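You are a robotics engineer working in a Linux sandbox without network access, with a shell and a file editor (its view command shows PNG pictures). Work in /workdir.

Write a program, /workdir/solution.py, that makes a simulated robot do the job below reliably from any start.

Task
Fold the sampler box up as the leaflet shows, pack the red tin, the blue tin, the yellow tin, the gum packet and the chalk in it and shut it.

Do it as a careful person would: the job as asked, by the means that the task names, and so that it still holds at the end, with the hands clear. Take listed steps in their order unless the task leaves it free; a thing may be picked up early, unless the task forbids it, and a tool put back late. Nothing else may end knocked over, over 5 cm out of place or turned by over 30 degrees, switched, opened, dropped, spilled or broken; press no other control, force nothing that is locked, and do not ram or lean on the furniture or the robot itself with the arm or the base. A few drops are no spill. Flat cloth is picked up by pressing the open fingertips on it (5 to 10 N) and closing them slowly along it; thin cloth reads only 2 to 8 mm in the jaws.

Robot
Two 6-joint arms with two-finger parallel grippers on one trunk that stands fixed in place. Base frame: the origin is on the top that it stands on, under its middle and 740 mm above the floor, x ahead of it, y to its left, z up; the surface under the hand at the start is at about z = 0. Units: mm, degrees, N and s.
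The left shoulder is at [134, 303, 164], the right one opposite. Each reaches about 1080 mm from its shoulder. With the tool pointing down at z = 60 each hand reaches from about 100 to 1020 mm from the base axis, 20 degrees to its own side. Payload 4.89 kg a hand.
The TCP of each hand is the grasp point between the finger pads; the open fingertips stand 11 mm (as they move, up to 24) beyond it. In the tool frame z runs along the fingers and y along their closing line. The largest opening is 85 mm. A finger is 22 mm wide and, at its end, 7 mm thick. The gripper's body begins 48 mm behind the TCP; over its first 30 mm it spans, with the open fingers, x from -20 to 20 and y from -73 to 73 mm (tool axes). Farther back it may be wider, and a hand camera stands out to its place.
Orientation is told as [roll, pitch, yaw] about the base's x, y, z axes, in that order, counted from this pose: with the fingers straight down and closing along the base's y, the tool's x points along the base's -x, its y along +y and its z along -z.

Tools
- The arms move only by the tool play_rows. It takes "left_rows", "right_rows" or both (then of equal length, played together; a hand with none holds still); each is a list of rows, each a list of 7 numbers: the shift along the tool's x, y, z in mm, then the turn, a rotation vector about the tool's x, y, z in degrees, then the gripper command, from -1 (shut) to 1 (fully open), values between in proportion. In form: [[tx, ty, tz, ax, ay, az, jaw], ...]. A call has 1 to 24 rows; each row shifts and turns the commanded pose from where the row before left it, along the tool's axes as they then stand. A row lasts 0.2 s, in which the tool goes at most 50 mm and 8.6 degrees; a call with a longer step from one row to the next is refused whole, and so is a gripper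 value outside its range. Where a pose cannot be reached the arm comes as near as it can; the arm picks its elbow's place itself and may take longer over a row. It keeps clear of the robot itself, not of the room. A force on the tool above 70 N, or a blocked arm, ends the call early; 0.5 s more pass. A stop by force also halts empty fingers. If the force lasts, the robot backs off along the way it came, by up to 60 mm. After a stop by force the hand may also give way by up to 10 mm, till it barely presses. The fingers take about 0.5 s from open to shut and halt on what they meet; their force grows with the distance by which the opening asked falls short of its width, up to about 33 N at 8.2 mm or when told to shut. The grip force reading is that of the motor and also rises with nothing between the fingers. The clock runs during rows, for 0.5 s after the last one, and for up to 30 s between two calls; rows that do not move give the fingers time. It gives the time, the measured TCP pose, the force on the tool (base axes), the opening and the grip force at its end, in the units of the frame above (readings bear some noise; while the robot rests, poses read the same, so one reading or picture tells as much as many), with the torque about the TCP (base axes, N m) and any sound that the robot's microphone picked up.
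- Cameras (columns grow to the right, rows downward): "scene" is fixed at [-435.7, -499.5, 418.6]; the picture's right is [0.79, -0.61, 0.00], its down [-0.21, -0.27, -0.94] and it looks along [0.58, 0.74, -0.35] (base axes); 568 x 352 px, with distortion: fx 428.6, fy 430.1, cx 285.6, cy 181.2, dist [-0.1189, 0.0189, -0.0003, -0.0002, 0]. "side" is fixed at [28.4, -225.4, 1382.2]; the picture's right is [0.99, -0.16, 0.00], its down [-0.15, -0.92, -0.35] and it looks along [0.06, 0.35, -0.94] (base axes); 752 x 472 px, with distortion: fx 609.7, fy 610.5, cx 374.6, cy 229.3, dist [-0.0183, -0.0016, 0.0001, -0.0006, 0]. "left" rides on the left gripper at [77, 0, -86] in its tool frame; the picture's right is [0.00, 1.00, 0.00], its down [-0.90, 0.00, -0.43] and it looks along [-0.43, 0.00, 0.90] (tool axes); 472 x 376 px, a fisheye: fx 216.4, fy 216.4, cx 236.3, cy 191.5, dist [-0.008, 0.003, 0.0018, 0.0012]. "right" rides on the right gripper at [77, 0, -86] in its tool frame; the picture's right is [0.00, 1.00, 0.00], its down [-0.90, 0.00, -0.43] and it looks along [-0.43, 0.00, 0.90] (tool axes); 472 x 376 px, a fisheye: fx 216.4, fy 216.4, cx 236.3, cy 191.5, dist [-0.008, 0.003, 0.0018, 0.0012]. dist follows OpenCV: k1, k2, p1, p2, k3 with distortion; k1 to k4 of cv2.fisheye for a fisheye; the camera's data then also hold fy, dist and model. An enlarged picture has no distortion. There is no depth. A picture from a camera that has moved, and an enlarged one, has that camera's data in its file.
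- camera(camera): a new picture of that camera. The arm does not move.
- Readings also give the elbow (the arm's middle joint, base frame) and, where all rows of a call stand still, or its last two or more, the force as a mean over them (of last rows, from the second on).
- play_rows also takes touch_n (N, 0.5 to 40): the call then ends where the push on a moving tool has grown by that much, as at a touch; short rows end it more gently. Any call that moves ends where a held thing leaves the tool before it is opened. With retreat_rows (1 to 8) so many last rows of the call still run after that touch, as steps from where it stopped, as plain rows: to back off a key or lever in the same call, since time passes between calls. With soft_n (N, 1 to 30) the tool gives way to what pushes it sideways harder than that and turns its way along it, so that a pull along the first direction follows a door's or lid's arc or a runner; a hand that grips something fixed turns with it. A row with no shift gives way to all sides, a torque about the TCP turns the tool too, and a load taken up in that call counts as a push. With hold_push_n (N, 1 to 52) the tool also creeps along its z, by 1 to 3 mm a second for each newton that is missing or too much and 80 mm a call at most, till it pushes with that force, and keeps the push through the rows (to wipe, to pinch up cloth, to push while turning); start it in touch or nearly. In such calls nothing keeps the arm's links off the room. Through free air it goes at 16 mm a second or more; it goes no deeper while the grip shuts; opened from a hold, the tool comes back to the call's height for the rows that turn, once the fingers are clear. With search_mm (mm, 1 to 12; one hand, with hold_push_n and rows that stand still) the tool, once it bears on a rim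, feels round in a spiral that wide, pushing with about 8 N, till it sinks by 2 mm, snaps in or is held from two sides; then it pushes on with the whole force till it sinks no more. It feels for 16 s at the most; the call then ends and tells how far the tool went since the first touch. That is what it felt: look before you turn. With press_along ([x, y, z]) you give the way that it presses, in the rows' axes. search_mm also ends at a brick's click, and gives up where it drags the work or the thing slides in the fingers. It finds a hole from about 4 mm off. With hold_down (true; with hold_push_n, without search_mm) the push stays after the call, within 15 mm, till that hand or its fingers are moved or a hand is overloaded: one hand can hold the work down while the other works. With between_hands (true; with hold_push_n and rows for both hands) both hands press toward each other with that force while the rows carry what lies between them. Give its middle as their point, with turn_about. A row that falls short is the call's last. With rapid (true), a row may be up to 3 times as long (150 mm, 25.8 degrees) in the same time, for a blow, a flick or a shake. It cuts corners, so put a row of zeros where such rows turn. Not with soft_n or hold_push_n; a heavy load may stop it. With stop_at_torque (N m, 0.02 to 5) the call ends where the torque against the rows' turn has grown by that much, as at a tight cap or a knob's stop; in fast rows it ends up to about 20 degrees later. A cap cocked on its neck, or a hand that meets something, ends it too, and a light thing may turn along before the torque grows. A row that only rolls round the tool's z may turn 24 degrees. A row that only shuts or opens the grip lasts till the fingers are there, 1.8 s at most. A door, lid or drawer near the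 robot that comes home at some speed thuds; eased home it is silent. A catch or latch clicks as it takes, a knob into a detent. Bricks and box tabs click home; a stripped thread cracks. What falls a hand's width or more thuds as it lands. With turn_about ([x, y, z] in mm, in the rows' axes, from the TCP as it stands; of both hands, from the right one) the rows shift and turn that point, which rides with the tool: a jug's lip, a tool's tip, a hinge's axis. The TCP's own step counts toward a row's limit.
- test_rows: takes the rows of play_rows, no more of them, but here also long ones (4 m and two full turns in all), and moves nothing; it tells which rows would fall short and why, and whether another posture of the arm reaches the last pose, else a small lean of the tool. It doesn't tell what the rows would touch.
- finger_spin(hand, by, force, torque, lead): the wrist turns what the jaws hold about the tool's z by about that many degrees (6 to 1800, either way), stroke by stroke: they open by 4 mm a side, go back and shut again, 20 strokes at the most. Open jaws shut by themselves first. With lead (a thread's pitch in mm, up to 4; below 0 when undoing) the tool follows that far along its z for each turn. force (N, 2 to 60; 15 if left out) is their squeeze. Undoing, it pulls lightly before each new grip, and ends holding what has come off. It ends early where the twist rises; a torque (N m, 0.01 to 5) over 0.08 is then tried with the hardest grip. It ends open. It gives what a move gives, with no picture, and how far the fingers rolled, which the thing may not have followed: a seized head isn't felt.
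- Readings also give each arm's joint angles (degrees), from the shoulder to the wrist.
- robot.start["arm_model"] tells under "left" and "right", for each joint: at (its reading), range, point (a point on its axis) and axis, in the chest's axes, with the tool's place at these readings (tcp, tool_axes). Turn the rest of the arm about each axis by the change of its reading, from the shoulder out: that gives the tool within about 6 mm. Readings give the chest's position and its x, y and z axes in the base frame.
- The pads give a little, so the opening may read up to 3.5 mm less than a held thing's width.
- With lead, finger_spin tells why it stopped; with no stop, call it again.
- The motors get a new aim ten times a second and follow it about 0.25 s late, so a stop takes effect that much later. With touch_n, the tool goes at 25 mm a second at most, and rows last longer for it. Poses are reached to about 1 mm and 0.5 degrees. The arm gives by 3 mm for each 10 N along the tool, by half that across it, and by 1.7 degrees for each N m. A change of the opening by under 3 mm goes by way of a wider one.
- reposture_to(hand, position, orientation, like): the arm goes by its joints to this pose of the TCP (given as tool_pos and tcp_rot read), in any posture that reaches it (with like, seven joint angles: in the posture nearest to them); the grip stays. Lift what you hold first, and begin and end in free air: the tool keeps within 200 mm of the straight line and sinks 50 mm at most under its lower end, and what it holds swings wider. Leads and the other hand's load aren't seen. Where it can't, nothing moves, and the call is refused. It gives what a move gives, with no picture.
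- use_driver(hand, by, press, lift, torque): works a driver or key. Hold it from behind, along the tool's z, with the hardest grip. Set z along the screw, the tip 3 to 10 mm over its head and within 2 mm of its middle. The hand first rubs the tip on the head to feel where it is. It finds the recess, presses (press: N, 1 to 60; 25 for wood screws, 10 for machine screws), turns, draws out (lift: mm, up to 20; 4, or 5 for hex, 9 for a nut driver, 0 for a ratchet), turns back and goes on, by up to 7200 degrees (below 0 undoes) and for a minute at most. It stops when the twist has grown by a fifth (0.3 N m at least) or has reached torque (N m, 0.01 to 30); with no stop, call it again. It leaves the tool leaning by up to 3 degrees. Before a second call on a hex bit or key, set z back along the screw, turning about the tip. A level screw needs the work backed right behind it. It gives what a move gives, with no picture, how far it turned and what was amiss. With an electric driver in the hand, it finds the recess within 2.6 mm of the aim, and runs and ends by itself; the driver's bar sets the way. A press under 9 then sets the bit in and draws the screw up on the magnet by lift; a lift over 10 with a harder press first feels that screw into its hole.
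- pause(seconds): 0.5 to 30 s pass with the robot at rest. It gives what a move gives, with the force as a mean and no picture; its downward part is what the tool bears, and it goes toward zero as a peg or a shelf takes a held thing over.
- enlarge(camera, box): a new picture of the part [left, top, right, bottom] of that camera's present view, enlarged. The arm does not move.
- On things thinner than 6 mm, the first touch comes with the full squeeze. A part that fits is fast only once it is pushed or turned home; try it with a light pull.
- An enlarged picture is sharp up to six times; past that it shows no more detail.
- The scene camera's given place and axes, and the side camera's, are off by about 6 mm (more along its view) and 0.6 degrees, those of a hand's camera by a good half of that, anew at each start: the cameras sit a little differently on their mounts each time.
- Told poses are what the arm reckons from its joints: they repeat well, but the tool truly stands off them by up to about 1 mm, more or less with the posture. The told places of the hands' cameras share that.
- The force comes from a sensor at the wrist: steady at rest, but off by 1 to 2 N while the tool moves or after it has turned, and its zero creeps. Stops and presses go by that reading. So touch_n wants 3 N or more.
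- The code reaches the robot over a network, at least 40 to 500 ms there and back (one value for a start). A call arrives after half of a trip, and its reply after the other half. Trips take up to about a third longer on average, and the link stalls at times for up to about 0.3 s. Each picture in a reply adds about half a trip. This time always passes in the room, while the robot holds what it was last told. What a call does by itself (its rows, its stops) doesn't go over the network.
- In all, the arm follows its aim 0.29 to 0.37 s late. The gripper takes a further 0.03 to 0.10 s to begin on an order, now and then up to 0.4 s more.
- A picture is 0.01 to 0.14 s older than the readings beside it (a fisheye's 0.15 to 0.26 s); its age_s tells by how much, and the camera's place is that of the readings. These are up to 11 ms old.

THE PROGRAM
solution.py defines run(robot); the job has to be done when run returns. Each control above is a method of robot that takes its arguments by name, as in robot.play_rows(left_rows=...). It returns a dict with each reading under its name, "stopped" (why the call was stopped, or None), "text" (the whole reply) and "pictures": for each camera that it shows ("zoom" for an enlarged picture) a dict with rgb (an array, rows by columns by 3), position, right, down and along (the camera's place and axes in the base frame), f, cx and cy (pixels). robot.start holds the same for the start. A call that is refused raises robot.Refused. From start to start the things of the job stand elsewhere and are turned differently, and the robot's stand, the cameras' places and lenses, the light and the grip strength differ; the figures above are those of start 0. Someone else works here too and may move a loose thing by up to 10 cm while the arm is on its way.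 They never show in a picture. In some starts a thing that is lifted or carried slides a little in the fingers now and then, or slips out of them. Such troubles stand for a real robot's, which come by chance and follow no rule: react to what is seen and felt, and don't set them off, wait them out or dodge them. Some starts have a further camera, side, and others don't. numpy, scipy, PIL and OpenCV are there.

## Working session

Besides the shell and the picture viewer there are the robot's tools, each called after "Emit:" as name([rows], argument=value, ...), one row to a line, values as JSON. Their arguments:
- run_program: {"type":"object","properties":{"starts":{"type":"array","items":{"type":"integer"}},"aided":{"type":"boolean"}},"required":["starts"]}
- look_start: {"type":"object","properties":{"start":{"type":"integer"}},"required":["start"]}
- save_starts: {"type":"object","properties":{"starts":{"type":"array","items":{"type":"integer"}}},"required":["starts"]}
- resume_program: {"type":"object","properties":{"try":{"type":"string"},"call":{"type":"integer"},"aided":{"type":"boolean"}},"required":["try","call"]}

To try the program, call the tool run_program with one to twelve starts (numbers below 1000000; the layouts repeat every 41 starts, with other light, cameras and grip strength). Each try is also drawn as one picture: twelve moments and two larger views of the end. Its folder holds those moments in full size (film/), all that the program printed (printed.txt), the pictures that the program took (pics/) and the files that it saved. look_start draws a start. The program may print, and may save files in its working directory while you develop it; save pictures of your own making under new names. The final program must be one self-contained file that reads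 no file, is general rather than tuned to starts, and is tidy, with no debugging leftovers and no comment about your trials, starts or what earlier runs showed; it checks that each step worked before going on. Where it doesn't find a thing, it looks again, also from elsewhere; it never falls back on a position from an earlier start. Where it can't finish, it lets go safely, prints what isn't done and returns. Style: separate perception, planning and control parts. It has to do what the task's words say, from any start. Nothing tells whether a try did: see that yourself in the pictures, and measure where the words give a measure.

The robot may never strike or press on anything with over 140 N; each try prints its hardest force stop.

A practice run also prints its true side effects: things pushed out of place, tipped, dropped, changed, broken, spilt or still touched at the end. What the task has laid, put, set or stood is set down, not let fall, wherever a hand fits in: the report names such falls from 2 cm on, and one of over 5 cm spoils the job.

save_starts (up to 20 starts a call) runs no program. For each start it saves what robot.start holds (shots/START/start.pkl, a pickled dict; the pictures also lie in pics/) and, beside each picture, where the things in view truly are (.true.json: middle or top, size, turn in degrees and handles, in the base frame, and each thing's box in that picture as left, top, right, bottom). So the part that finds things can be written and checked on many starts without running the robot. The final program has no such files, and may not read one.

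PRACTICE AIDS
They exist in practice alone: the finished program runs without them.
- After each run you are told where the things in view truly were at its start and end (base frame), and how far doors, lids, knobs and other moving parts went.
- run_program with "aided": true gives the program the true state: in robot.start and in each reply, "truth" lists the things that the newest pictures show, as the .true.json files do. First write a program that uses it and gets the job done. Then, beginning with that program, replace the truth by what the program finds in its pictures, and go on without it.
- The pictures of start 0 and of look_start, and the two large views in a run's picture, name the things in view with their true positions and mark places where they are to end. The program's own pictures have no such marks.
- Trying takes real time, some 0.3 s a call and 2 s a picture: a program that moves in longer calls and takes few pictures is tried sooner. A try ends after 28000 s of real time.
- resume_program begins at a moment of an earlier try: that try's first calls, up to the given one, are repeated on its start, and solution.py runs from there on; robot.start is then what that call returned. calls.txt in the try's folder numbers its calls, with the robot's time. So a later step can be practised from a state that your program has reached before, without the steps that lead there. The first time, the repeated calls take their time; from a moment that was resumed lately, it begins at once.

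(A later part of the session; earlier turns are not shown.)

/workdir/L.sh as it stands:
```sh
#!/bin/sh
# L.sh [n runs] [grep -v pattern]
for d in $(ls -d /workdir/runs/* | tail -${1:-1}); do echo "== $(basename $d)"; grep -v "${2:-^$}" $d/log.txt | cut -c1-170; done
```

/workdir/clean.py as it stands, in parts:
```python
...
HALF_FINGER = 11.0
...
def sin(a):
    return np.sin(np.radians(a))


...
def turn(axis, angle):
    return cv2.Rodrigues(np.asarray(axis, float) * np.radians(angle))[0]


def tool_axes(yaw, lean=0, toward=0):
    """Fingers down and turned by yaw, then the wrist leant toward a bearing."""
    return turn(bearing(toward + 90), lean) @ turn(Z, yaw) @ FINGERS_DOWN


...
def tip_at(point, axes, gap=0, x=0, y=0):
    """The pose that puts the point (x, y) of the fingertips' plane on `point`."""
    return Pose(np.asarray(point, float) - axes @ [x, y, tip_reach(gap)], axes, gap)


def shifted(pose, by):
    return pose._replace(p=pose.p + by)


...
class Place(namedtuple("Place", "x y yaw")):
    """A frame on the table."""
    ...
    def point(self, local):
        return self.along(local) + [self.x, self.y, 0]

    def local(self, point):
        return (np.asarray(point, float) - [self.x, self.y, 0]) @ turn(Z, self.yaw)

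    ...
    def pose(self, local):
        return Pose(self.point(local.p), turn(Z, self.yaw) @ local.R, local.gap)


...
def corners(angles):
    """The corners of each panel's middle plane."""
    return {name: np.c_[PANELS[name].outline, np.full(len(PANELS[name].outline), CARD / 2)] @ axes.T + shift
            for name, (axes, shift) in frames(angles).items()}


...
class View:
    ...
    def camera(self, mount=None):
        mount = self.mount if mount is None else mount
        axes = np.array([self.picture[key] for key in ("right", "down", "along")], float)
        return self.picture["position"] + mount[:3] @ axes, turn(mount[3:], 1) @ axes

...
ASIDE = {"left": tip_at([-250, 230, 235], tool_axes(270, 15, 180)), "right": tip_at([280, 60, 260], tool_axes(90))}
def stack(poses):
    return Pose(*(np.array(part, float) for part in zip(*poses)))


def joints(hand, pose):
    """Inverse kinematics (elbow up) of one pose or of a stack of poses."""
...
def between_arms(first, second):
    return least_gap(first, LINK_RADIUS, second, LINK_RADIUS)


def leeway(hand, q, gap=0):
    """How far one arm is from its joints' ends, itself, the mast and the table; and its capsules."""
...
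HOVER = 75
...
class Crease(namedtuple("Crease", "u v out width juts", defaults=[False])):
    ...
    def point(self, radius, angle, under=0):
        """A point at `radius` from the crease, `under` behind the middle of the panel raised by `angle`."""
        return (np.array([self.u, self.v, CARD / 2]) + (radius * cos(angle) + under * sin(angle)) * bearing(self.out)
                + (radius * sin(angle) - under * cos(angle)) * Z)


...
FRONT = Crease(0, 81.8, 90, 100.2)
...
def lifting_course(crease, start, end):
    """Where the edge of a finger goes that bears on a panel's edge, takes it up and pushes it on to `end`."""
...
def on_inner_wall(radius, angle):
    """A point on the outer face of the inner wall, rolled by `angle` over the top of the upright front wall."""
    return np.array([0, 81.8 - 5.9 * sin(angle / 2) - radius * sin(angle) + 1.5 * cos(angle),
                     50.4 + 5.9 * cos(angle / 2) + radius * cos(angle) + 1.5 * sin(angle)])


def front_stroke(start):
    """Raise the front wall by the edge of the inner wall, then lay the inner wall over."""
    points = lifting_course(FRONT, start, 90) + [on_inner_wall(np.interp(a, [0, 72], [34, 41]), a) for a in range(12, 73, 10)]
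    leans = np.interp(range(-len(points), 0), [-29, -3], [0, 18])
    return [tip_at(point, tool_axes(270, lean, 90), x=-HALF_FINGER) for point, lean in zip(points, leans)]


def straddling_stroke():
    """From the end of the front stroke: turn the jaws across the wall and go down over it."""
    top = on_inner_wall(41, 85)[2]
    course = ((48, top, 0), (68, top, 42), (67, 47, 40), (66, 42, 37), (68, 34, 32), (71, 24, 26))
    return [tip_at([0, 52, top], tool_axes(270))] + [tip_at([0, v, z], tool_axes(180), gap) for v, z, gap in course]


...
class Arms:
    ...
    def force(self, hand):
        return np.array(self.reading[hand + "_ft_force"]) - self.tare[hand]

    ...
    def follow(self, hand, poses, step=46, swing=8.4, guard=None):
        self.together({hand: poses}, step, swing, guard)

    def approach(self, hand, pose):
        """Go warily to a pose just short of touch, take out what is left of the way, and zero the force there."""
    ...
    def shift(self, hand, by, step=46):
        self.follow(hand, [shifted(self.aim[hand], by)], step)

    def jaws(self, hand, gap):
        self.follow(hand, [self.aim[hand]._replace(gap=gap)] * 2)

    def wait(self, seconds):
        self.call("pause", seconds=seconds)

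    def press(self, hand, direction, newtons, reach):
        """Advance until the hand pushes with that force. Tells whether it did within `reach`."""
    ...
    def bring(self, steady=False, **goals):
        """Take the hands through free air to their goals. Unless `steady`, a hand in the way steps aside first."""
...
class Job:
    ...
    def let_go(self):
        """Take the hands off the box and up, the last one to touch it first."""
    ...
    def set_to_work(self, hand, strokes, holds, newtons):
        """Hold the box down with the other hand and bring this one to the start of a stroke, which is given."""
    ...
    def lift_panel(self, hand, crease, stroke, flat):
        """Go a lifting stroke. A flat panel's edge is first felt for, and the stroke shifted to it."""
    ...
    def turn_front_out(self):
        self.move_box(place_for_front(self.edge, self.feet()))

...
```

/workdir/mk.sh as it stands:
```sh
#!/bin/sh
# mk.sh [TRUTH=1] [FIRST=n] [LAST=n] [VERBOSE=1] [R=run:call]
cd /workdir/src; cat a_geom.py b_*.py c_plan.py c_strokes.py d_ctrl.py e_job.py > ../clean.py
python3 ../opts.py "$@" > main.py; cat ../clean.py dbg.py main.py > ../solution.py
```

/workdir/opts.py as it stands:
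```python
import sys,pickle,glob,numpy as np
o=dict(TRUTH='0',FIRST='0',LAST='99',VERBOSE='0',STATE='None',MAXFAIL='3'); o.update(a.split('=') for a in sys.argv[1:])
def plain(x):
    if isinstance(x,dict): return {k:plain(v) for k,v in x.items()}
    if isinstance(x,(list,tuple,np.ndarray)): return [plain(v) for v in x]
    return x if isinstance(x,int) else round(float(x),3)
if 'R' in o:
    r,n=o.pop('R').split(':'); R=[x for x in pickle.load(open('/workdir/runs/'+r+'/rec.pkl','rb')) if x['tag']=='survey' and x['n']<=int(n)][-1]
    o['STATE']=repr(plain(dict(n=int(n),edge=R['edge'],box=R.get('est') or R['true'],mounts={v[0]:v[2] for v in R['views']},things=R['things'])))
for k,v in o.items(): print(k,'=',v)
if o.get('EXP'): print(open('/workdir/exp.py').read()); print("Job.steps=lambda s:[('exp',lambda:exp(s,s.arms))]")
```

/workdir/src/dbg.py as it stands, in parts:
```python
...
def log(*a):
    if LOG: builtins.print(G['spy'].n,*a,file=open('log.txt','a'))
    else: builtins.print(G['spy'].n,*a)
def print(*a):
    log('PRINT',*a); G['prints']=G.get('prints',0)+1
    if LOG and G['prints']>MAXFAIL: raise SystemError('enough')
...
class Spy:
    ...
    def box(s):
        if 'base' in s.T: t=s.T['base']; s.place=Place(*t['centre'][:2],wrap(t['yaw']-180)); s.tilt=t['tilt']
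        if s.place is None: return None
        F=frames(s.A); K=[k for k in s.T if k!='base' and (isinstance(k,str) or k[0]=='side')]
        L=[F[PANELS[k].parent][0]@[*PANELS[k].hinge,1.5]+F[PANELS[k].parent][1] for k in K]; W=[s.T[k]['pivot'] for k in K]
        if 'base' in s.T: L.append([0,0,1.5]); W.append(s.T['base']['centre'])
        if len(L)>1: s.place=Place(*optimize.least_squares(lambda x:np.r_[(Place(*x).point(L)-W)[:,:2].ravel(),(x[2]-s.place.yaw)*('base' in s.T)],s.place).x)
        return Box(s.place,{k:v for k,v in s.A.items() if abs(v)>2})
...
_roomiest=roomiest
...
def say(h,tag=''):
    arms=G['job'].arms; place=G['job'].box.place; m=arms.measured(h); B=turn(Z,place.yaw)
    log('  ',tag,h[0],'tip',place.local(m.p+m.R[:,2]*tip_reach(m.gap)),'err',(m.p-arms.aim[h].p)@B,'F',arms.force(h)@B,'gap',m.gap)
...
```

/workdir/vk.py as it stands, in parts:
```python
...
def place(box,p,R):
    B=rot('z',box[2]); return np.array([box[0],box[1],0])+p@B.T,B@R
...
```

```bash
cd /workdir; ./L.sh
```

```text
== 043_start7
333 (np.float64(35.0), np.int64(0), np.int64(0))
346     l tip [  0.1 -50.1   7.5] err [ 0.1 -0.4 10.7] F [-8.   3.6 41.9] gap 0.0
363    91.7 43.6 22.6 e 98.3 s 80.4 tab [31.3 72.7] slid [ 1.1 -2.7] r tip [ 0.2 50.4 66.4] err [0.2 1.3 0.6] F [-0.5  4.5  3.7] gap 0.0
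366    91.3 39.2 56.0 e 96.8 s 80.4 tab [28.8 49.4] slid [ 1.  -2.7] r tip [-0.2 35.2 54.4] err [-0.2  1.8  4.5] F [-0.6  4.8  9.2] gap 0.0
369    90.8 35.4 81.1 e 93.4 s 80.4 tab [34.6 33. ] slid [ 1.  -2.5] r tip [ 0.3 29.1 40.2] err [ 0.3 -0.4  1.9] F [ 0.  -0.1  5.8] gap 0.0
372    90.7 35.3 95.7 e 92.3 s 80.4 tab [41.6 23. ] slid [ 1.  -2.5] r tip [ 0.2 32.9 31.6] err [ 0.2 -0.9  3.3] F [ 0.7 -2.3 10.5] gap 0.0
375    88.7 41.3 104.8 e 89.4 s 80.4 tab [51.2 15.4] slid [ 1.2 -2.7] r tip [ 0.3 38.5 22.8] err [ 0.3 -2.   3.2] F [ 1.  -4.5  9.9] gap 0.0
378    89.2 44.9 110.7 e 89.5 s 80.4 tab [57.8 10.8] slid [ 1.5 -2.7] r tip [ 0.1 43.8 16.6] err [ 0.1 -2.8  0.5] F [-1.4 -6.2  3. ] gap 0.0
381    89.9 47.7 118.4 e 89.6 s 80.4 tab [65.8  7.4] slid [ 1.5 -2.8] r tip [ 0.3 50.4 13. ] err [ 0.2 -3.1 -1.9] F [-1.8 -5.5 -0.9] gap 0.0
384    90.6 51.8 122.6 e 89.9 s 80.4 tab [72.4  5.8] slid [ 1.5 -2.3] r tip [ 0.7 57.  12.5] err [ 0.6 -3.  -2.4] F [-1.  -6.  -2.6] gap 0.0
387    90.6 54.5 122.0 e 89.9 s 80.4 tab [74.   5.4] slid [ 1.5 -2.3] r tip [ 1.1 58.7 12.7] err [ 1.  -4.5 -2.7] F [-0.5 -9.2 -2.7] gap 0.0
391    90.5 55.1 121.5 e 89.9 s 80.4 tab [74.1  5.4] slid [ 1.4 -1.1] r tip [ 1.5 60.  12.6] err [ 1.4 -7.  -2.8] F [  0.8 -17.9  -2.3] gap 0.0
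396    90.5 55.4 121.4 e 89.9 s 80.4 tab [74.2  5.4] slid [1.9 1.4] r tip [ 1.8 62.8 12.6] err [  1.7 -10.   -2.8] F [ -1.  -27.1  -2.1] gap 0.0
399    90.2 52.4 119.6 e 89.7 s 80.4 tab [70.4  6. ] slid [1.9 1.6] r tip [ 1.  60.  14.1] err [ 0.9 -0.8 -1.3] F [ 0.8 -1.9 -0.5] gap 0.0
404    37.6 31.2 81.3 e 84.7 s 82.4 tab [80.7 61. ] slid [1.9 0.9] r tip [ 0.4 76.  61.8] err [ 0.4  0.  -0.2] F [0. 0. 0.] gap 0.0
411    press r 20 went 20.8 F [ 1.2 -3.6 16.8] False
413    29.1 36.2 93.9 e 89.5 s 82.4 tab [81.7 47.8] slid [1.8 0.5] r tip [-0.2 77.1 48.9] err [-0.2  0.9  7.7] F [ 3.5  1.5 16.8] gap 0.0
417    28.5 36.6 94.0 e 89.3 s 82.4 tab [82.  47.5] slid [1.7 0.4] r tip [-0.3 77.3 48.2] err [-0.3  0.9 11.2] F [ 7.1  3.  27.1] gap 0.0
421    28.4 36.7 93.9 e 89.2 s 82.4 tab [82.1 47.5] slid [1.7 0.2] r tip [-0.5 77.1 48.1] err [-0.4  0.7 15.9] F [ 7.3  0.9 36.8] gap 0.0
427    41.0 30.8 71.6 e 84.6 s 82.4 tab [81.7 68. ] slid [ 0.1 -0.4] r tip [ 0.6 76.3 75.9] err [ 0.5  0.3 -0.8] F [ 0.2  0.5 -0.9] gap 0.0
427 PRINT The box is folded, packed and shut.
427 END t=732 real 187
```

```bash
cd /workdir
cat > exp.py <<'E'
def exp(j,arms):
    h='right'; sp=G['spy']
    def T():
        sp.camera(camera='right'); sp.camera(camera='left'); A=sp.A; tip=corners(A)['tab',1][2]; b=sp.box(); say(h,f"{A.get('front')} {A.get('top')} {A.get('inner')} e {A['ear',1,1]} s {A['side',1]} tab {tip[1:]} slid {place.local(b.place.point([0,0,0]))[1]:.0f} tilt {sp.tilt}")
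    j.turn_front_out(); place=j.box.place
    F=front_stroke(0); D=straddling_stroke()+[tip_at([0,v,z],tool_axes(180),g) for v,z,g in ((73,16,23),(75,11,20),(78,11,10),(81,13,0),(83,16,0),(85,19,0))]
    holds=[[shifted(t,HOVER*Z),t] for t in [tip_at([0,-48,3+6.5*sin(50)],tool_axes(270+spin,50,270)) for spin in (90,270)]]
    log(_roomiest(place,'right',[F[-1:]+D],holds))
    S=j.set_to_work('right',[F+D],holds,42)
    j.lift_panel('right',FRONT,S[:len(F)],True); T()
    D=S[len(F):]; j.busy[-1]=('right',40)
    for k in (D[:1],D[1:2],D[2:4],D[4:7],D[7:8],D[8:9],D[9:10],D[10:11],D[11:12],D[12:]):
        arms.follow(h,k,4,6,guard=45); T()
    arms.follow(h,[place.pose(tip_at([0,79,12],tool_axes(180)))],4); T()
    for i in range(3): arms.shift(h,-5*Z,1.5); T()
    arms.jaws(h,30); T()
    arms.follow(h,[place.pose(tip_at([0,78,70],tool_axes(180),30))],10); arms.jaws(h,0); arms.approach(h,place.pose(tip_at([0,76,62],tool_axes(180)))); T()
    for n in (20,32): arms.press(h,-Z,n,20); T()
    j.let_go(); T()
E
./mk.sh R=041_start7:333 EXP=1
```

```text
(no output)
```

Emit:
resume_program(try="041_start7", call=333, aided=true)

```text
start 7: the program ran to its end; ended at 690 s after 37 calls; force stops 0; side effects: none; picture: runs/044_start7/film.png
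truly, at the start (base frame, mm): sampler box middle [146.0, 199.0, 2.0], turned 174.0 degrees; tin middle [359.0, 404.0, 18.0], turned -110.0 degrees; sampler box inside top [146.0, 197.0, 3.0], turned 174.0 degrees; tin middle [354.0, 334.0, 18.0], turned -95.0 degrees; tin middle [348.0, 264.0, 18.0], turned -80.0 degrees; gum packet middle [342.0, 187.0, 18.0], turned -95.0 degrees; chalk middle [335.0, 105.0, 18.0], turned -95.0 degrees; leaflet middle [601.0, 241.0, 133.0], turned -97.0 degrees; tube socket middle [409.0, -230.0, 21.0], turned -90.0 degrees; yoke middle [334.0, -222.0, 16.0], turned -90.0 degrees; sampler box left back ear middle [240.0, 83.0, 2.0], turned to 0.0 degrees (shut 90.0, open 0.0); sampler box left lid wing middle [219.0, -19.0, 2.0], turned to 0.0 degrees (shut 90.0, open 0.0); empty paint tube middle [239.0, -198.0, 45.0], turned -90.0 degrees; order board middle [347.0, 254.0, 7.0], turned -95.0 degrees; sampler box left side middle [251.0, 188.0, 2.0], turned to 0.0 degrees (shut 90.0, open 0.0); painting t-shirt middle [138.0, 674.0, 38.0], its own corners (two of the hem, then the upper outer ends) [[130.0, 754.0, 6.0], [141.0, 682.0, 5.0], [40.0, 625.0, 5.0], [214.0, 729.0, 5.0]], the middle of its top edge [114.0, 586.0, 12.0], 20% lying open
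truly, at the end (base frame, mm): sampler box middle [34.0, 197.0, 2.0], turned 88.0 degrees; tin middle [359.0, 404.0, 18.0], turned -110.0 degrees; sampler box inside top [33.0, 197.0, 3.0], turned 88.0 degrees; tin middle [354.0, 334.0, 18.0], turned -95.0 degrees; tin middle [348.0, 264.0, 18.0], turned -80.0 degrees; gum packet middle [342.0, 187.0, 18.0], turned -95.0 degrees; chalk middle [335.0, 105.0, 18.0], turned -95.0 degrees; sampler box inner wall middle [152.0, 193.0, 69.0], turned to 8.2 degrees (shut 90.0, open 0.0); sampler box wall top middle [147.0, 194.0, 42.0], turned to 21.9 degrees (shut 90.0, open 0.0); sampler box left front ear middle [113.0, 138.0, 30.0], turned to 84.7 degrees (shut 90.0, open 0.0); sampler box front wall middle [131.0, 194.0, 20.0], turned to 51.2 degrees (shut 90.0, open 0.0); sampler box right back ear middle [-44.0, 259.0, 30.0], turned to 84.6 degrees (shut 90.0, open 0.0); sampler box right front ear middle [117.0, 251.0, 30.0], turned to 84.3 degrees (shut 90.0, open 0.0); sampler box left back ear middle [-48.0, 141.0, 30.0], turned to 85.2 degrees (shut 90.0, open 0.0); sampler box back wall middle [-71.0, 201.0, 1.0], turned to -1.2 degrees (shut 90.0, open 0.0); sampler box lid middle [-172.0, 204.0, -3.0], turned to -1.4 degrees (shut 90.0, open 0.0)
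truly, parts that move: sampler box left back ear turns from 90 (shut) to 0 (open) degrees: 0 at the start, 0 to 85.3 on the way, 85.2 at the end; sampler box left lid wing turns from 90 (shut) to 0 (open) degrees: 0 at the start, 0 to 0 on the way, 0 at the end; sampler box left side turns from 90 (shut) to 0 (open) degrees: 0 at the start, 0 to 80.5 on the way, 80.5 at the end; sampler box left front ear turns from 90 (shut) to 0 (open) degrees: 84.6 at the start, 84.6 to 98.3 on the way, 84.7 at the end; sampler box right front ear turns from 90 (shut) to 0 (open) degrees: 84.1 at the start, 84.1 to 98.8 on the way, 84.3 at the end; sampler box right back ear turns from 90 (shut) to 0 (open) degrees: 84.8 at the start, 84.6 to 84.8 on the way, 84.6 at the end; sampler box wall top turns from 90 (shut) to 0 (open) degrees: -0 at the start, -0 to 43.8 on the way, 21.9 at the end; sampler box inner wall turns from 90 (shut) to 0 (open) degrees: -0 at the start, -0 to 22 on the way, 8.2 at the end
```

```bash
cd /workdir; ./L.sh
```

```text
== 044_start7
333 (np.float64(35.0), np.int64(0), np.int64(0))
362    91.7 43.6 22.0 e 98.3 s 80.4 tab [31.5 73.2] slid -2 tilt 0 r tip [ 0.3 51.  67.1] err [0.5 1.1 1.3] F [-0.4  2.6  3.7] gap 0.0
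362 PRINT Gave up: play_rows was refused: 45 is not a number from 0.5 to 40. Not done: exp
369 END t=690 real 81
```

```bash
cd /workdir && sed -i 's/guard=45/guard=40/' exp.py && ./mk.sh R=041_start7:333 EXP=1
```

```text
(no output)
```

Emit:
resume_program(try="041_start7", call=333, aided=true)

```text
start 7: the program ran to its end; ended at 747 s after 103 calls; force stops 0; side effects: none; picture: runs/045_start7/film.png
truly, at the start (base frame, mm): sampler box middle [146.0, 199.0, 2.0], turned 174.0 degrees; tin middle [359.0, 404.0, 18.0], turned -110.0 degrees; sampler box inside top [146.0, 197.0, 3.0], turned 174.0 degrees; tin middle [354.0, 334.0, 18.0], turned -95.0 degrees; tin middle [348.0, 264.0, 18.0], turned -80.0 degrees; gum packet middle [342.0, 187.0, 18.0], turned -95.0 degrees; chalk middle [335.0, 105.0, 18.0], turned -95.0 degrees; leaflet middle [601.0, 241.0, 133.0], turned -97.0 degrees; tube socket middle [409.0, -230.0, 21.0], turned -90.0 degrees; yoke middle [334.0, -222.0, 16.0], turned -90.0 degrees; sampler box left back ear middle [240.0, 83.0, 2.0], turned to 0.0 degrees (shut 90.0, open 0.0); sampler box left lid wing middle [219.0, -19.0, 2.0], turned to 0.0 degrees (shut 90.0, open 0.0); empty paint tube middle [239.0, -198.0, 45.0], turned -90.0 degrees; order board middle [347.0, 254.0, 7.0], turned -95.0 degrees; sampler box left side middle [251.0, 188.0, 2.0], turned to 0.0 degrees (shut 90.0, open 0.0); painting t-shirt middle [138.0, 674.0, 38.0], its own corners (two of the hem, then the upper outer ends) [[130.0, 754.0, 6.0], [141.0, 682.0, 5.0], [40.0, 625.0, 5.0], [214.0, 729.0, 5.0]], the middle of its top edge [114.0, 586.0, 12.0], 20% lying open
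truly, at the end (base frame, mm): sampler box middle [48.0, 185.0, 2.0], turned 85.0 degrees; tin middle [359.0, 404.0, 18.0], turned -110.0 degrees; sampler box inside top [47.0, 185.0, 3.0], turned 85.0 degrees; tin middle [354.0, 334.0, 18.0], turned -95.0 degrees; tin middle [348.0, 264.0, 18.0], turned -80.0 degrees; gum packet middle [342.0, 187.0, 18.0], turned -95.0 degrees; chalk middle [335.0, 105.0, 18.0], turned -95.0 degrees; sampler box inner wall middle [140.0, 177.0, 55.0], turned to 70.7 degrees (shut 90.0, open 0.0); sampler box wall top middle [161.0, 175.0, 42.0], turned to 35.2 degrees (shut 90.0, open 0.0); sampler box front wall middle [145.0, 176.0, 20.0], turned to 49.9 degrees (shut 90.0, open 0.0); sampler box left front ear middle [125.0, 122.0, 29.0], turned to 82.6 degrees (shut 90.0, open 0.0); sampler box right front ear middle [135.0, 233.0, 29.0], turned to 82.6 degrees (shut 90.0, open 0.0); sampler box right back ear middle [-27.0, 250.0, 29.0], turned to 84.7 degrees (shut 90.0, open 0.0); sampler box left back ear middle [-37.0, 135.0, 29.0], turned to 85.2 degrees (shut 90.0, open 0.0); sampler box back wall middle [-57.0, 195.0, 1.0], turned to -0.3 degrees (shut 90.0, open 0.0); sampler box right side middle [56.0, 269.0, 26.0], turned to 82.6 degrees (shut 90.0, open 0.0)
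truly, parts that move: sampler box left back ear turns from 90 (shut) to 0 (open) degrees: 0 at the start, 0 to 85.3 on the way, 85.2 at the end; sampler box left lid wing turns from 90 (shut) to 0 (open) degrees: 0 at the start, 0 to 0 on the way, 0 at the end; sampler box left side turns from 90 (shut) to 0 (open) degrees: 0 at the start, 0 to 90.3 on the way, 82.3 at the end; sampler box left front ear turns from 90 (shut) to 0 (open) degrees: 84.6 at the start, 82.6 to 98.4 on the way, 82.6 at the end; sampler box right front ear turns from 90 (shut) to 0 (open) degrees: 84.1 at the start, 82.6 to 98.8 on the way, 82.6 at the end; sampler box right back ear turns from 90 (shut) to 0 (open) degrees: 84.8 at the start, 84.7 to 84.8 on the way, 84.7 at the end; sampler box wall top turns from 90 (shut) to 0 (open) degrees: -0 at the start, -0 to 62.6 on the way, 35.2 at the end; sampler box inner wall turns from 90 (shut) to 0 (open) degrees: -0 at the start, -0 to 119 on the way, 70.7 at the end
```

```bash
cd /workdir; ./L.sh
```

```text
== 045_start7
333 (np.float64(35.0), np.int64(0), np.int64(0))
362    91.7 44.1 20.6 e 98.4 s 80.4 tab [31.8 73.9] slid -2 tilt 0 r tip [-0.4 51.3 67.4] err [-0.5  1.2  1.6] F [-0.2  4.3  3.5] gap 0.0
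365    91.1 46.7 34.0 e 97.8 s 81.6 tab [28.6 61.3] slid -2 tilt 0 r tip [-0.4 51.4 60.9] err [-0.4 -0.6  1.1] F [-0.1 -0.3  3.3] gap 0.0
368    91.3 48.3 31.2 e 97.5 s 81.9 tab [28.4 61.9] slid -2 tilt 0 r tip [-0.3 47.4 60.4] err [-0.4 -0.6  0.6] F [ 2.2 -0.9  3.2] gap 0.0
371    85.9 57.1 48.8 e 90.1 s 84.1 tab [33.2 43.9] slid -2 tilt 0 r tip [-0.5 65.8 48.2] err [-0.5 -1.1  1.1] F [ 1.7 -1.2  4.3] gap 40.7
374    87.9 60.1 88.2 e 89.4 s 86.6 tab [51.7 13.3] slid -2 tilt 0 r tip [-0.5 70.2 25.7] err [-0.5 -0.8  1.6] F [-0.5 -1.8  3.7] gap 27.9
377    88.7 60.2 99.7 e 89.5 s 87.1 tab [60.2  8.4] slid -2 tilt 0 r tip [ 0.  71.8 17. ] err [-0.  -1.1  0.9] F [ 0.8 -2.8  2.3] gap 24.4
380    89.1 61.2 105.7 e 89.5 s 87.5 tab [65.7  6.4] slid -2 tilt 0 r tip [-0.3 74.  12.3] err [-0.4 -0.9  1.3] F [ 0.2 -2.2  2.6] gap 22.1
383    90.3 62.6 116.1 e 89.9 s 88.0 tab [75.4  4.7] slid -2 tilt 0 r tip [-0.2 76.8 10.4] err [-0.3 -1.1 -0.6] F [-0.6 -3.1 -0.7] gap 10.7
386    90.4 62.4 117.2 e 89.9 s 88.0 tab [76.2  4.7] slid -2 tilt 0 r tip [ 0.2 77.  10.5] err [ 0.2 -3.9 -2.2] F [ -2.3 -11.3  -0.2] gap 9.2
389    90.4 61.5 118.0 e 89.9 s 88.0 tab [76.2  4.8] slid -1 tilt 0 r tip [ 1.  77.8 10.8] err [ 0.9 -5.  -4.9] F [ -0.1 -14.6  -3.5] gap 9.2
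392    90.4 60.6 118.9 e 89.9 s 88.0 tab [76.2  4.9] slid 0 tilt 1 r tip [ 1.1 78.9 12.8] err [ 1.  -6.  -5.9] F [ -0.3 -18.6 -11.5] gap 9.7
395    90.5 60.5 119.0 e 90.0 s 88.0 tab [76.2  4.9] slid 0 tilt 0 r tip [ 1.  79.  10.3] err [ 0.9  0.1 -1.4] F [ 2.1 -1.1 -4.1] gap 9.2
398    90.5 60.6 118.9 e 90.0 s 88.0 tab [76.2  4.8] slid 0 tilt 0 r tip [ 0.8 78.8 10.3] err [ 0.6 -0.2  3.6] F [5.8 0.6 5.8] gap 9.2
401    90.5 60.9 118.6 e 90.0 s 88.0 tab [76.2  4.8] slid 0 tilt 0 r tip [ 0.6 78.9 10.3] err [ 0.4 -0.2  8.6] F [ 9.6 -0.3 18.4] gap 9.2
404    90.4 62.0 117.6 e 89.9 s 88.0 tab [76.2  4.7] slid 0 tilt 0 r tip [-0.5 78.8  8.2] err [-0.5 -0.2 11.5] F [ 8.3 -3.  25.4] gap 9.2
407    89.2 54.5 110.1 e 89.5 s 87.8 tab [64.2  7.4] slid 0 tilt 0 r tip [-0.7 78.6  9.4] err [-0.8 -0.4 11.9] F [-0.3 -1.2  1.4] gap 30.9
416    52.4 35.5 73.9 e 84.7 s 82.4 tab [65.9 61.3] slid -0 tilt 0 r tip [-0.5 76.2 61.4] err [-0.6  0.2 -0.6] F [0. 0. 0.] gap 0.0
425    51.1 36.8 86.3 e 87.5 s 90.3 tab [64.6 50.3] slid -0 tilt 0 r tip [-0.9 74.9 51.3] err [-0.8 -1.   7.5] F [ 3.3 -2.9 17.6] gap 0.0
429    50.8 36.8 86.4 e 87.5 s 90.3 tab [64.8 50.3] slid -0 tilt 0 r tip [-0.9 75.1 51.1] err [-0.9 -0.8 11.9] F [ 6.7 -2.8 27.9] gap 0.0
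436    49.9 35.2 70.7 e 82.6 s 90.3 tab [69.7 64.6] slid -1 tilt 0 r tip [-0.  76.  78.1] err [-0.  -0.  -0.1] F [-0.3  0.2 -0.8] gap 39.9
436 PRINT The box is folded, packed and shut.
436 END t=746 real 192
```

```bash
cd /workdir
cat > t.py <<'E'
exec(open('clean.py').read())
np.set_printoptions(suppress=True,precision=0)
for x in (8,46):
    place=Place(x,188,-96)
    H=[tip_at([0,-48,3+6.5*sin(50)],tool_axes(270+spin,50,270)) for spin in (90,270)]
    HB=[leeway('left',joints('left',place.pose(t))) for t in H]; print([round(h[0]) for h in HB])
    for yaw,lean,tw,u in ((270,0,0,0),(180,0,0,0),(0,0,0,0),(180,42,180,30),(0,42,0,-30),(0,42,0,0),(180,42,180,0)):
        q=joints('right',place.pose(tip_at([u,79,12],tool_axes(yaw,lean,tw),9))); m,b=leeway('right',q,9)
        print(x,yaw,lean,u,q,round(m),[round(between_arms(b,h[1])) for h in HB])
E
OMP_NUM_THREADS=1 python3 t.py
```

```text
[47, 47]
8 270 0 0 [ 75.  27. 105. 132.  90. -99.] 55 [80, 80]
8 180 0 0 [ 75.  27. 105. 132.  90.  -9.] 55 [80, 80]
8 0 0 0 [ 75.  27. 105. 132.  90. 171.] 9 [58, 58]
8 180 42 30 [76. 47. 70. 75. 95. -6.] 27 [-25, -25]
8 0 42 -30 [ 71.  34. 128. 203.  82. 171.] 2 [78, 78]
8 0 42 0 [ 70.  32. 133. 207.  81. 170.] 10 [90, 90]
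8 180 42 0 [77. 51. 62. 71. 95. -5.] 11 [-46, -46]
[47, 47]
46 270 0 0 [  71.   28.  104.  132.   90. -103.] 82 [82, 82]
46 180 0 0 [ 71.  28. 104. 132.  90. -13.] 82 [80, 80]
46 0 0 0 [ 71.  28. 104. 132.  90. 167.] 16 [70, 70]
46 180 42 30 [74. 48. 69. 75. 97. -8.] 33 [-4, -4]
46 0 42 -30 [ 67.  34. 128. 203.  79. 167.] 7 [78, 78]
46 0 42 0 [ 65.  32. 133. 206.  78. 166.] 18 [90, 90]
46 180 42 0 [74. 52. 61. 71. 97. -7.] 19 [-19, -19]
```

```bash
cd /workdir && cat > exp.py <<'E'
def front2():
    points = lifting_course(FRONT, 0, 90) + [on_inner_wall(np.interp(a, [0, 25, 55], [34, 27, 14]), a) for a in range(10, 91, 10)]
    leans = np.interp(range(-len(points), 0), [-31, -6, -1], [0, 15, 0])
    return [tip_at(point, tool_axes(270, lean, 90), x=-HALF_FINGER) for point, lean in zip(points, leans)]
def exp(j,arms):
    h='right'; sp=G['spy']
    def T():
        sp.camera(camera='right'); A=sp.A; tip=corners(A)['tab',1][2]; say(h,f"{A.get('front')} {A.get('top')} {A.get('inner')} e {A['ear',1,1]} s {A['side',1]} tab {tip[1:]}")
    j.turn_front_out(); place=j.box.place
    F=front2(); D=straddling_stroke()+[tip_at([0,v,z],tool_axes(180),g) for v,z,g in ((73,16,23),(75,11,20),(78,11,10),(81,13,0),(83,16,0),(85,19,0))]
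    D[0]=shifted(D[0],-3*Z); D[1]=shifted(D[1],-3*Z); D[2]=shifted(D[2],-3*Z)
    holds=[[shifted(t,HOVER*Z),t] for t in [tip_at([0,-48,3+6.5*sin(50)],tool_axes(270+spin,50,270)) for spin in (90,270)]]
    S=j.set_to_work('right',[F+D],holds,42)
    S2=j.lift_panel('right',FRONT,S[:len(F)-7],True); T(); sh=S2[2].p-S[2].p; log(sh@turn(Z,place.yaw))
    E=[shifted(p,sh) for p in S[len(F)-7:len(F)]]
    for k in (E[:2],E[2:4],E[4:6],E[6:]): arms.follow(h,k,4,6,guard=40); T()
    arms.press(h,-Z,30,12); T(); arms.wait(3)
    D=S[len(F):]; j.busy[-1]=('right',40)
    for k in (D[:1],D[1:3],D[3:4],D[4:7],D[7:8],D[8:9],D[9:10],D[10:11],D[11:12],D[12:]):
        arms.follow(h,k,4,6,guard=40); T()
    arms.follow(h,[place.pose(tip_at([0,79,12],tool_axes(180)))],4); T()
    arms.shift(h,-12*Z,1.5); T()
    arms.jaws(h,30); T()
    arms.follow(h,[place.pose(tip_at([0,78,70],tool_axes(180),30))],10); arms.jaws(h,0); arms.approach(h,place.pose(tip_at([0,76,62],tool_axes(180)))); T()
    for n in (20,32): arms.press(h,-Z,n,20); T()
    j.let_go(); T()
E
./mk.sh R=041_start7:333 EXP=1
```

```text
(no output)
```

Emit:
resume_program(try="041_start7", call=333, aided=true)

```text
start 7: the program ran to its end; ended at 744 s after 86 calls; force stops 0; side effects: none; picture: runs/046_start7/film.png
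truly, at the start (base frame, mm): sampler box middle [146.0, 199.0, 2.0], turned 174.0 degrees; tin middle [359.0, 404.0, 18.0], turned -110.0 degrees; sampler box inside top [146.0, 197.0, 3.0], turned 174.0 degrees; tin middle [354.0, 334.0, 18.0], turned -95.0 degrees; tin middle [348.0, 264.0, 18.0], turned -80.0 degrees; gum packet middle [342.0, 187.0, 18.0], turned -95.0 degrees; chalk middle [335.0, 105.0, 18.0], turned -95.0 degrees; leaflet middle [601.0, 241.0, 133.0], turned -97.0 degrees; tube socket middle [409.0, -230.0, 21.0], turned -90.0 degrees; yoke middle [334.0, -222.0, 16.0], turned -90.0 degrees; sampler box left back ear middle [240.0, 83.0, 2.0], turned to 0.0 degrees (shut 90.0, open 0.0); sampler box left lid wing middle [219.0, -19.0, 2.0], turned to 0.0 degrees (shut 90.0, open 0.0); empty paint tube middle [239.0, -198.0, 45.0], turned -90.0 degrees; order board middle [347.0, 254.0, 7.0], turned -95.0 degrees; sampler box left side middle [251.0, 188.0, 2.0], turned to 0.0 degrees (shut 90.0, open 0.0); painting t-shirt middle [138.0, 674.0, 38.0], its own corners (two of the hem, then the upper outer ends) [[130.0, 754.0, 6.0], [141.0, 682.0, 5.0], [40.0, 625.0, 5.0], [214.0, 729.0, 5.0]], the middle of its top edge [114.0, 586.0, 12.0], 20% lying open
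truly, at the end (base frame, mm): sampler box middle [48.0, 185.0, 2.0], turned 85.0 degrees; tin middle [359.0, 404.0, 18.0], turned -110.0 degrees; sampler box inside top [46.0, 185.0, 3.0], turned 85.0 degrees; tin middle [354.0, 334.0, 18.0], turned -95.0 degrees; tin middle [348.0, 264.0, 18.0], turned -80.0 degrees; gum packet middle [342.0, 187.0, 18.0], turned -95.0 degrees; chalk middle [335.0, 105.0, 18.0], turned -95.0 degrees; sampler box inner wall middle [133.0, 177.0, 52.0], turned to 59.3 degrees (shut 90.0, open 0.0); sampler box wall top middle [157.0, 175.0, 43.0], turned to 54.0 degrees (shut 90.0, open 0.0); sampler box front wall middle [144.0, 176.0, 21.0], turned to 52.9 degrees (shut 90.0, open 0.0); sampler box left front ear middle [124.0, 123.0, 28.0], turned to 84.2 degrees (shut 90.0, open 0.0); sampler box right front ear middle [134.0, 232.0, 28.0], turned to 84.0 degrees (shut 90.0, open 0.0); sampler box right back ear middle [-27.0, 249.0, 28.0], turned to 84.7 degrees (shut 90.0, open 0.0); sampler box left back ear middle [-37.0, 135.0, 28.0], turned to 85.2 degrees (shut 90.0, open 0.0); sampler box back wall middle [-57.0, 194.0, 1.0], turned to -0.4 degrees (shut 90.0, open 0.0); sampler box right side middle [56.0, 268.0, 26.0], turned to 84.9 degrees (shut 90.0, open 0.0)
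truly, parts that move: sampler box left back ear turns from 90 (shut) to 0 (open) degrees: 0 at the start, 0 to 85.3 on the way, 85.2 at the end; sampler box left lid wing turns from 90 (shut) to 0 (open) degrees: 0 at the start, 0 to 0 on the way, 0 at the end; sampler box left side turns from 90 (shut) to 0 (open) degrees: 0 at the start, 0 to 90.1 on the way, 85 at the end; sampler box left front ear turns from 90 (shut) to 0 (open) degrees: 84.6 at the start, 84.2 to 108.4 on the way, 84.2 at the end; sampler box right front ear turns from 90 (shut) to 0 (open) degrees: 84.1 at the start, 84 to 108.9 on the way, 84 at the end; sampler box right back ear turns from 90 (shut) to 0 (open) degrees: 84.8 at the start, 84.7 to 84.8 on the way, 84.7 at the end; sampler box wall top turns from 90 (shut) to 0 (open) degrees: -0 at the start, -0 to 97.6 on the way, 54 at the end; sampler box inner wall turns from 90 (shut) to 0 (open) degrees: -0 at the start, -0 to 104.8 on the way, 59.3 at the end
```

```bash
cd /workdir; ./L.sh
```

```text
== 046_start7
359    81.6 26.8 7.4 e 87.7 s 80.5 tab [66. 99.] r tip [-0.5 83.1 81.5] err [-0.6  0.2  0.7] F [0.6 0.7 2.3] gap 0.0
359 [-0.  -0.1  0. ]
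361    90.8 23.5 5.1 e 93.3 s 80.5 tab [54.9 97.9] r tip [-0.1 78.4 71. ] err [-0.2  0.   1.3] F [0.  1.6 2.7] gap 0.0
363    92.1 28.9 6.0 e 100.9 s 80.5 tab [47.8 94.1] r tip [-1.2 78.8 65. ] err [-1.2  0.6  2.9] F [0.2 2.7 4.9] gap 0.0
365    93.2 37.7 7.7 e 108.4 s 80.5 tab [38.9 86.8] r tip [-1.3 76.4 62.1] err [-1.3  1.1  3.9] F [-2.5  3.5  6.4] gap 0.0
367    93.2 46.7 7.9 e 108.4 s 80.5 tab [33.6 79.9] r tip [-1.  74.7 60.7] err [-1.   0.3  4.6] F [0.6 2.1 8.8] gap 0.0
370    press r 30 went 12.0 F [-1.9 -3.7 17.8] False
371    90.2 85.1 4.5 e 104.1 s 88.4 tab [27.3 51.1] r tip [-1.3 74.  51.9] err [-1.3 -0.4  7.9] F [ 3.9 -1.5 17.8] gap 0.0
374    90.6 76.3 5.6 e 97.3 s 87.0 tab [27.6 58.1] r tip [-0.2 52.2 57.3] err [-0.3  0.2  0.5] F [0.3 1.3 0.5] gap 0.0
376    82.9 82.6 7.5 e 88.8 s 87.0 tab [34.1 57.4] r tip [-0.3 67.5 57.2] err [-0.4 -0.4  0.4] F [ 0.9 -3.   2.5] gap 42.4
378    84.7 90.9 10.6 e 89.2 s 89.1 tab [32.3 45.4] r tip [-0.6 66.4 48.2] err [-0.6 -0.5  1.1] F [ 0.5 -1.1  3.6] gap 40.7
380    88.4 97.6 48.1 e 89.5 s 90.1 tab [48.9 10.6] r tip [-0.3 70.1 25.7] err [-0.3 -0.8  1.7] F [ 0.2 -1.8  5. ] gap 26.9
382    88.7 97.5 61.1 e 89.5 s 90.1 tab [58.4  5.1] r tip [-0.1 71.9 17. ] err [-0.3 -1.1  0.9] F [-0.5 -3.8  2.7] gap 24.4
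384    88.7 97.4 61.3 e 89.5 s 90.1 tab [58.4  5.1] r tip [-0.3 71.6 16.7] err [-0.4 -3.1  5.6] F [  1.4 -10.5  12.9] gap 23.1
386    88.7 96.1 63.2 e 89.5 s 90.1 tab [58.9  5. ] r tip [-0.3 71.1 16.5] err [-0.3 -6.4  5.3] F [ -0.1 -19.5  13.2] gap 21.6
388    88.7 95.1 64.5 e 89.5 s 90.1 tab [59.1  5. ] r tip [-0.2 72.  16.3] err [-0.2 -8.4  3.4] F [  1.2 -23.8  13.3] gap 21.6
390    88.7 93.8 66.3 e 89.5 s 90.1 tab [59.5  5. ] r tip [ 0.1 73.4 16.4] err [ 0.  -8.9  0.5] F [ -1.3 -24.2   3.6] gap 21.2
392    89.1 72.6 99.8 e 89.6 s 89.9 tab [69.8  4.4] r tip [ 0.7 78.1 18.5] err [ 0.6 -6.4 -0.2] F [ -1.5 -19.2   0.2] gap 13.7
394    89.3 71.5 101.9 e 89.6 s 89.9 tab [70.7  4.3] r tip [ 0.7 78.3 18.4] err [ 0.5 -0.6  6.7] F [ 5.8 -3.  16.5] gap 13.2
396    89.4 71.1 102.7 e 89.6 s 89.9 tab [71.   4.3] r tip [-1.3 77.6  9.1] err [-1.3 -1.2  9.4] F [ 0.7 -4.5 20.9] gap 14.1
398    89.4 70.1 104.8 e 89.6 s 89.7 tab [72.   4.3] r tip [-1.5 77.7  9.6] err [-1.4 -1.1  9.1] F [0.  0.  0.3] gap 30.4
404    89.4 70.3 104.3 e 89.6 s 89.2 tab [71.7  4.3] r tip [ 0.1 75.7 61.8] err [ 0.1 -0.4 -0.2] F [0. 0. 0.] gap 0.0
409    89.3 70.7 103.7 e 89.6 s 89.0 tab [71.5  4.3] r tip [-0.2 76.1 53. ] err [-0.1 -0.   6. ] F [ 3.9 -0.8 17.6] gap 0.0
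413    89.3 71.0 103.1 e 89.6 s 88.9 tab [71.3  4.3] r tip [-0.5 76.3 52.7] err [-0.4  0.1 11.9] F [ 5.7  0.  28.8] gap 0.0
419    52.9 54.0 59.3 e 84.2 s 88.9 tab [62.6 57.7] r tip [ 0.5 75.5 77.9] err [ 0.5 -0.6 -0.3] F [ 0.5 -0.7 -0.3] gap 39.9
419 PRINT The box is folded, packed and shut.
419 END t=744 real 188
```

```bash
cd /workdir
cat > t.py <<'E'
exec(open('clean.py').read())
np.set_printoptions(suppress=True,precision=0)
for x in (8,26,46):
    place=Place(x,188,-96)
    for ur,lean in ((50,0),(50,10),(50,18),(30,18)):
        m,b=leeway('right',joints('right',place.pose(tip_at([ur,79,12],tool_axes(180,lean,0),9))),9); out=[]
        for u in (-45,-62):
          for l in (15,25,35):
            C=[(tw,sp) for tw in range(0,360,15) for sp in (0,90,180,270)]
            P=place.pose(stack([tip_at([u,77,54],tool_axes(tw+sp,l,tw)) for tw,sp in C])); mm,bb=leeway('left',joints('left',P))
            r=np.minimum(mm,between_arms(bb,b)); k=r.argmax(); out.append((round(r[k]),)+C[k])
        print(x,ur,lean,round(m),out)
E
OMP_NUM_THREADS=1 python3 t.py
```

```text
8 50 0 27 [(5, 75, 270), (15, 75, 270), (21, 75, 270), (2, 90, 180), (16, 60, 270), (19, 300, 90)]
8 50 10 3 [(21, 45, 270), (24, 60, 270), (30, 75, 270), (30, 330, 0), (26, 45, 270), (36, 60, 270)]
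8 50 18 -14 [(35, 330, 0), (34, 60, 270), (37, 60, 270), (35, 345, 0), (34, 330, 0), (36, 315, 90)]
8 30 18 0 [(22, 45, 270), (23, 60, 270), (30, 75, 270), (30, 330, 0), (26, 45, 270), (35, 60, 270)]
26 50 0 35 [(11, 75, 270), (15, 75, 270), (21, 75, 270), (9, 90, 180), (15, 60, 270), (27, 75, 270)]
26 50 10 15 [(25, 60, 270), (27, 75, 270), (40, 75, 270), (28, 330, 0), (27, 60, 270), (36, 60, 270)]
26 50 18 1 [(36, 45, 270), (41, 60, 270), (41, 75, 270), (38, 345, 0), (41, 45, 270), (46, 60, 270)]
26 30 18 12 [(25, 60, 270), (27, 75, 270), (39, 75, 270), (28, 345, 0), (27, 60, 270), (35, 60, 270)]
46 50 0 48 [(13, 90, 270), (21, 90, 270), (33, 90, 270), (15, 60, 270), (24, 75, 270), (35, 75, 270)]
46 50 10 30 [(29, 60, 270), (37, 75, 270), (40, 75, 270), (30, 45, 270), (39, 60, 270), (41, 75, 270)]
46 50 18 19 [(38, 45, 270), (41, 60, 270), (55, 75, 270), (42, 0, 0), (44, 45, 270), (52, 60, 270)]
46 30 18 28 [(29, 60, 270), (37, 75, 270), (39, 75, 270), (30, 45, 270), (38, 60, 270), (41, 75, 270)]
```

```bash
cd /workdir && sed -i 's/for x in (8,26,46):/for x in ((105,205,-92),(105,205,-80),(105,205,-105)):/; s/place=Place(x,188,-96)/place=Place(*x)/; s/((50,0),(50,10),(50,18),(30,18))/((0,0),(30,0),(0,12),(30,12),(0,20))/' t.py; OMP_NUM_THREADS=1 python3 t.py
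```

```text
(105, 205, -92) 0 0 96 [(-9, 135, 180), (1, 120, 180), (-5, 120, 180), (-4, 105, 270), (3, 105, 270), (6, 105, 90)]
(105, 205, -92) 30 0 96 [(9, 120, 270), (18, 120, 180), (21, 105, 270), (16, 90, 270), (25, 90, 270), (35, 90, 270)]
(105, 205, -92) 0 12 93 [(10, 105, 270), (15, 120, 180), (19, 105, 270), (16, 90, 270), (25, 90, 270), (32, 90, 270)]
(105, 205, -92) 30 12 93 [(30, 90, 270), (37, 90, 270), (44, 90, 270), (31, 60, 270), (39, 75, 270), (48, 90, 270)]
(105, 205, -92) 0 20 78 [(22, 90, 270), (27, 90, 270), (33, 90, 270), (27, 75, 270), (31, 90, 270), (40, 90, 270)]
(105, 205, -80) 0 0 96 [(-15, 120, 180), (-11, 105, 180), (-10, 90, 180), (-19, 105, 180), (-7, 90, 270), (-1, 75, 270)]
(105, 205, -80) 30 0 96 [(-2, 90, 270), (7, 90, 270), (18, 90, 270), (-4, 60, 270), (11, 75, 270), (19, 75, 270)]
(105, 205, -80) 0 12 93 [(-2, 90, 270), (7, 90, 270), (16, 90, 270), (3, 60, 270), (11, 75, 270), (18, 75, 270)]
(105, 205, -80) 30 12 93 [(15, 60, 270), (24, 75, 270), (28, 75, 270), (18, 330, 0), (26, 60, 270), (29, 75, 270)]
(105, 205, -80) 0 20 78 [(10, 75, 270), (15, 75, 270), (20, 90, 270), (14, 45, 270), (17, 60, 270), (29, 75, 270)]
(105, 205, -105) 0 0 96 [(-4, 165, 180), (9, 135, 180), (7, 135, 180), (10, 150, 180), (9, 120, 180), (14, 120, 180)]
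(105, 205, -105) 30 0 93 [(19, 150, 180), (28, 135, 180), (23, 120, 90), (31, 135, 180), (33, 105, 270), (38, 105, 270)]
(105, 205, -105) 0 12 92 [(19, 150, 180), (23, 135, 180), (22, 120, 90), (26, 105, 270), (31, 105, 270), (36, 105, 270)]
(105, 205, -105) 30 12 71 [(38, 105, 270), (44, 105, 270), (48, 105, 270), (47, 90, 270), (53, 105, 270), (58, 90, 270)]
(105, 205, -105) 0 20 76 [(29, 105, 270), (32, 105, 270), (36, 120, 90), (40, 105, 270), (46, 105, 270), (48, 90, 270)]
```

```bash
cd /workdir && cat > exp.py <<'E'
def straddle2():
    top = on_inner_wall(41, 85)[2]
    course = [(50, top, 0), (50, top, 40), (48, 54, 42), (41, 45, 48), (41, 36, 48), (45, 27, 44), (51, 20, 38), (58, 14, 30), (65, 11, 22), (73, 11, 12), (78.8, 11, 0), (78.8, 11, 0)]
    return [tip_at([0, 55, top], tool_axes(270))] + [tip_at([0, v + gap / 2, z], tool_axes(180), gap) for v, z, gap in course]
def exp(j,arms):
    h='right'; sp=G['spy']
    def T():
        sp.camera(camera='right'); A=sp.A; tip=corners(A)['tab',1][2]; say(h,f"{A.get('front')} {A.get('top')} {A.get('inner')} e {A['ear',1,1]} s {A['side',1]} tab {tip[1:]}")
    j.turn_front_out(); place=j.box.place
    F=front_stroke(0); D=straddle2()
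    holds=[[shifted(t,HOVER*Z),t] for t in [tip_at([0,-48,3+6.5*sin(50)],tool_axes(270+spin,50,270)) for spin in (90,270)]]
    S=j.set_to_work('right',[F+D],holds,42)
    j.lift_panel('right',FRONT,S[:len(F)],True)
    D=S[len(F):]; j.busy[-1]=('right',40)
    for k in (D[:3],D[3:5],D[5:7],D[7:9],D[9:]):
        arms.follow(h,k,3,6,guard=40); T()
    j.busy=[('left',0)]; j.let_go(); j.busy=[('right',30)]; arms.bring(steady=True,left=ASIDE['left'])
    for l in (20,33,37,40,43,46,49,52):
        arms.follow(h,[place.pose(tip_at([-11,78.8,np.interp(l,[0,30],[11,7])],tool_axes(180,l,180),x=-HALF_FINGER))],3,3,guard=40); sp.camera(camera='left'); log(l,np.array(arms.reading['right_ft_torque'])@turn(Z,place.yaw)); T()
        if 'click' in arms.sounds or np.linalg.norm(arms.force(h))>50: break
    sp.camera(camera='scene')
    j.let_go(); T()
E
./mk.sh R=041_start7:333 EXP=1
```

```text
(no output)
```

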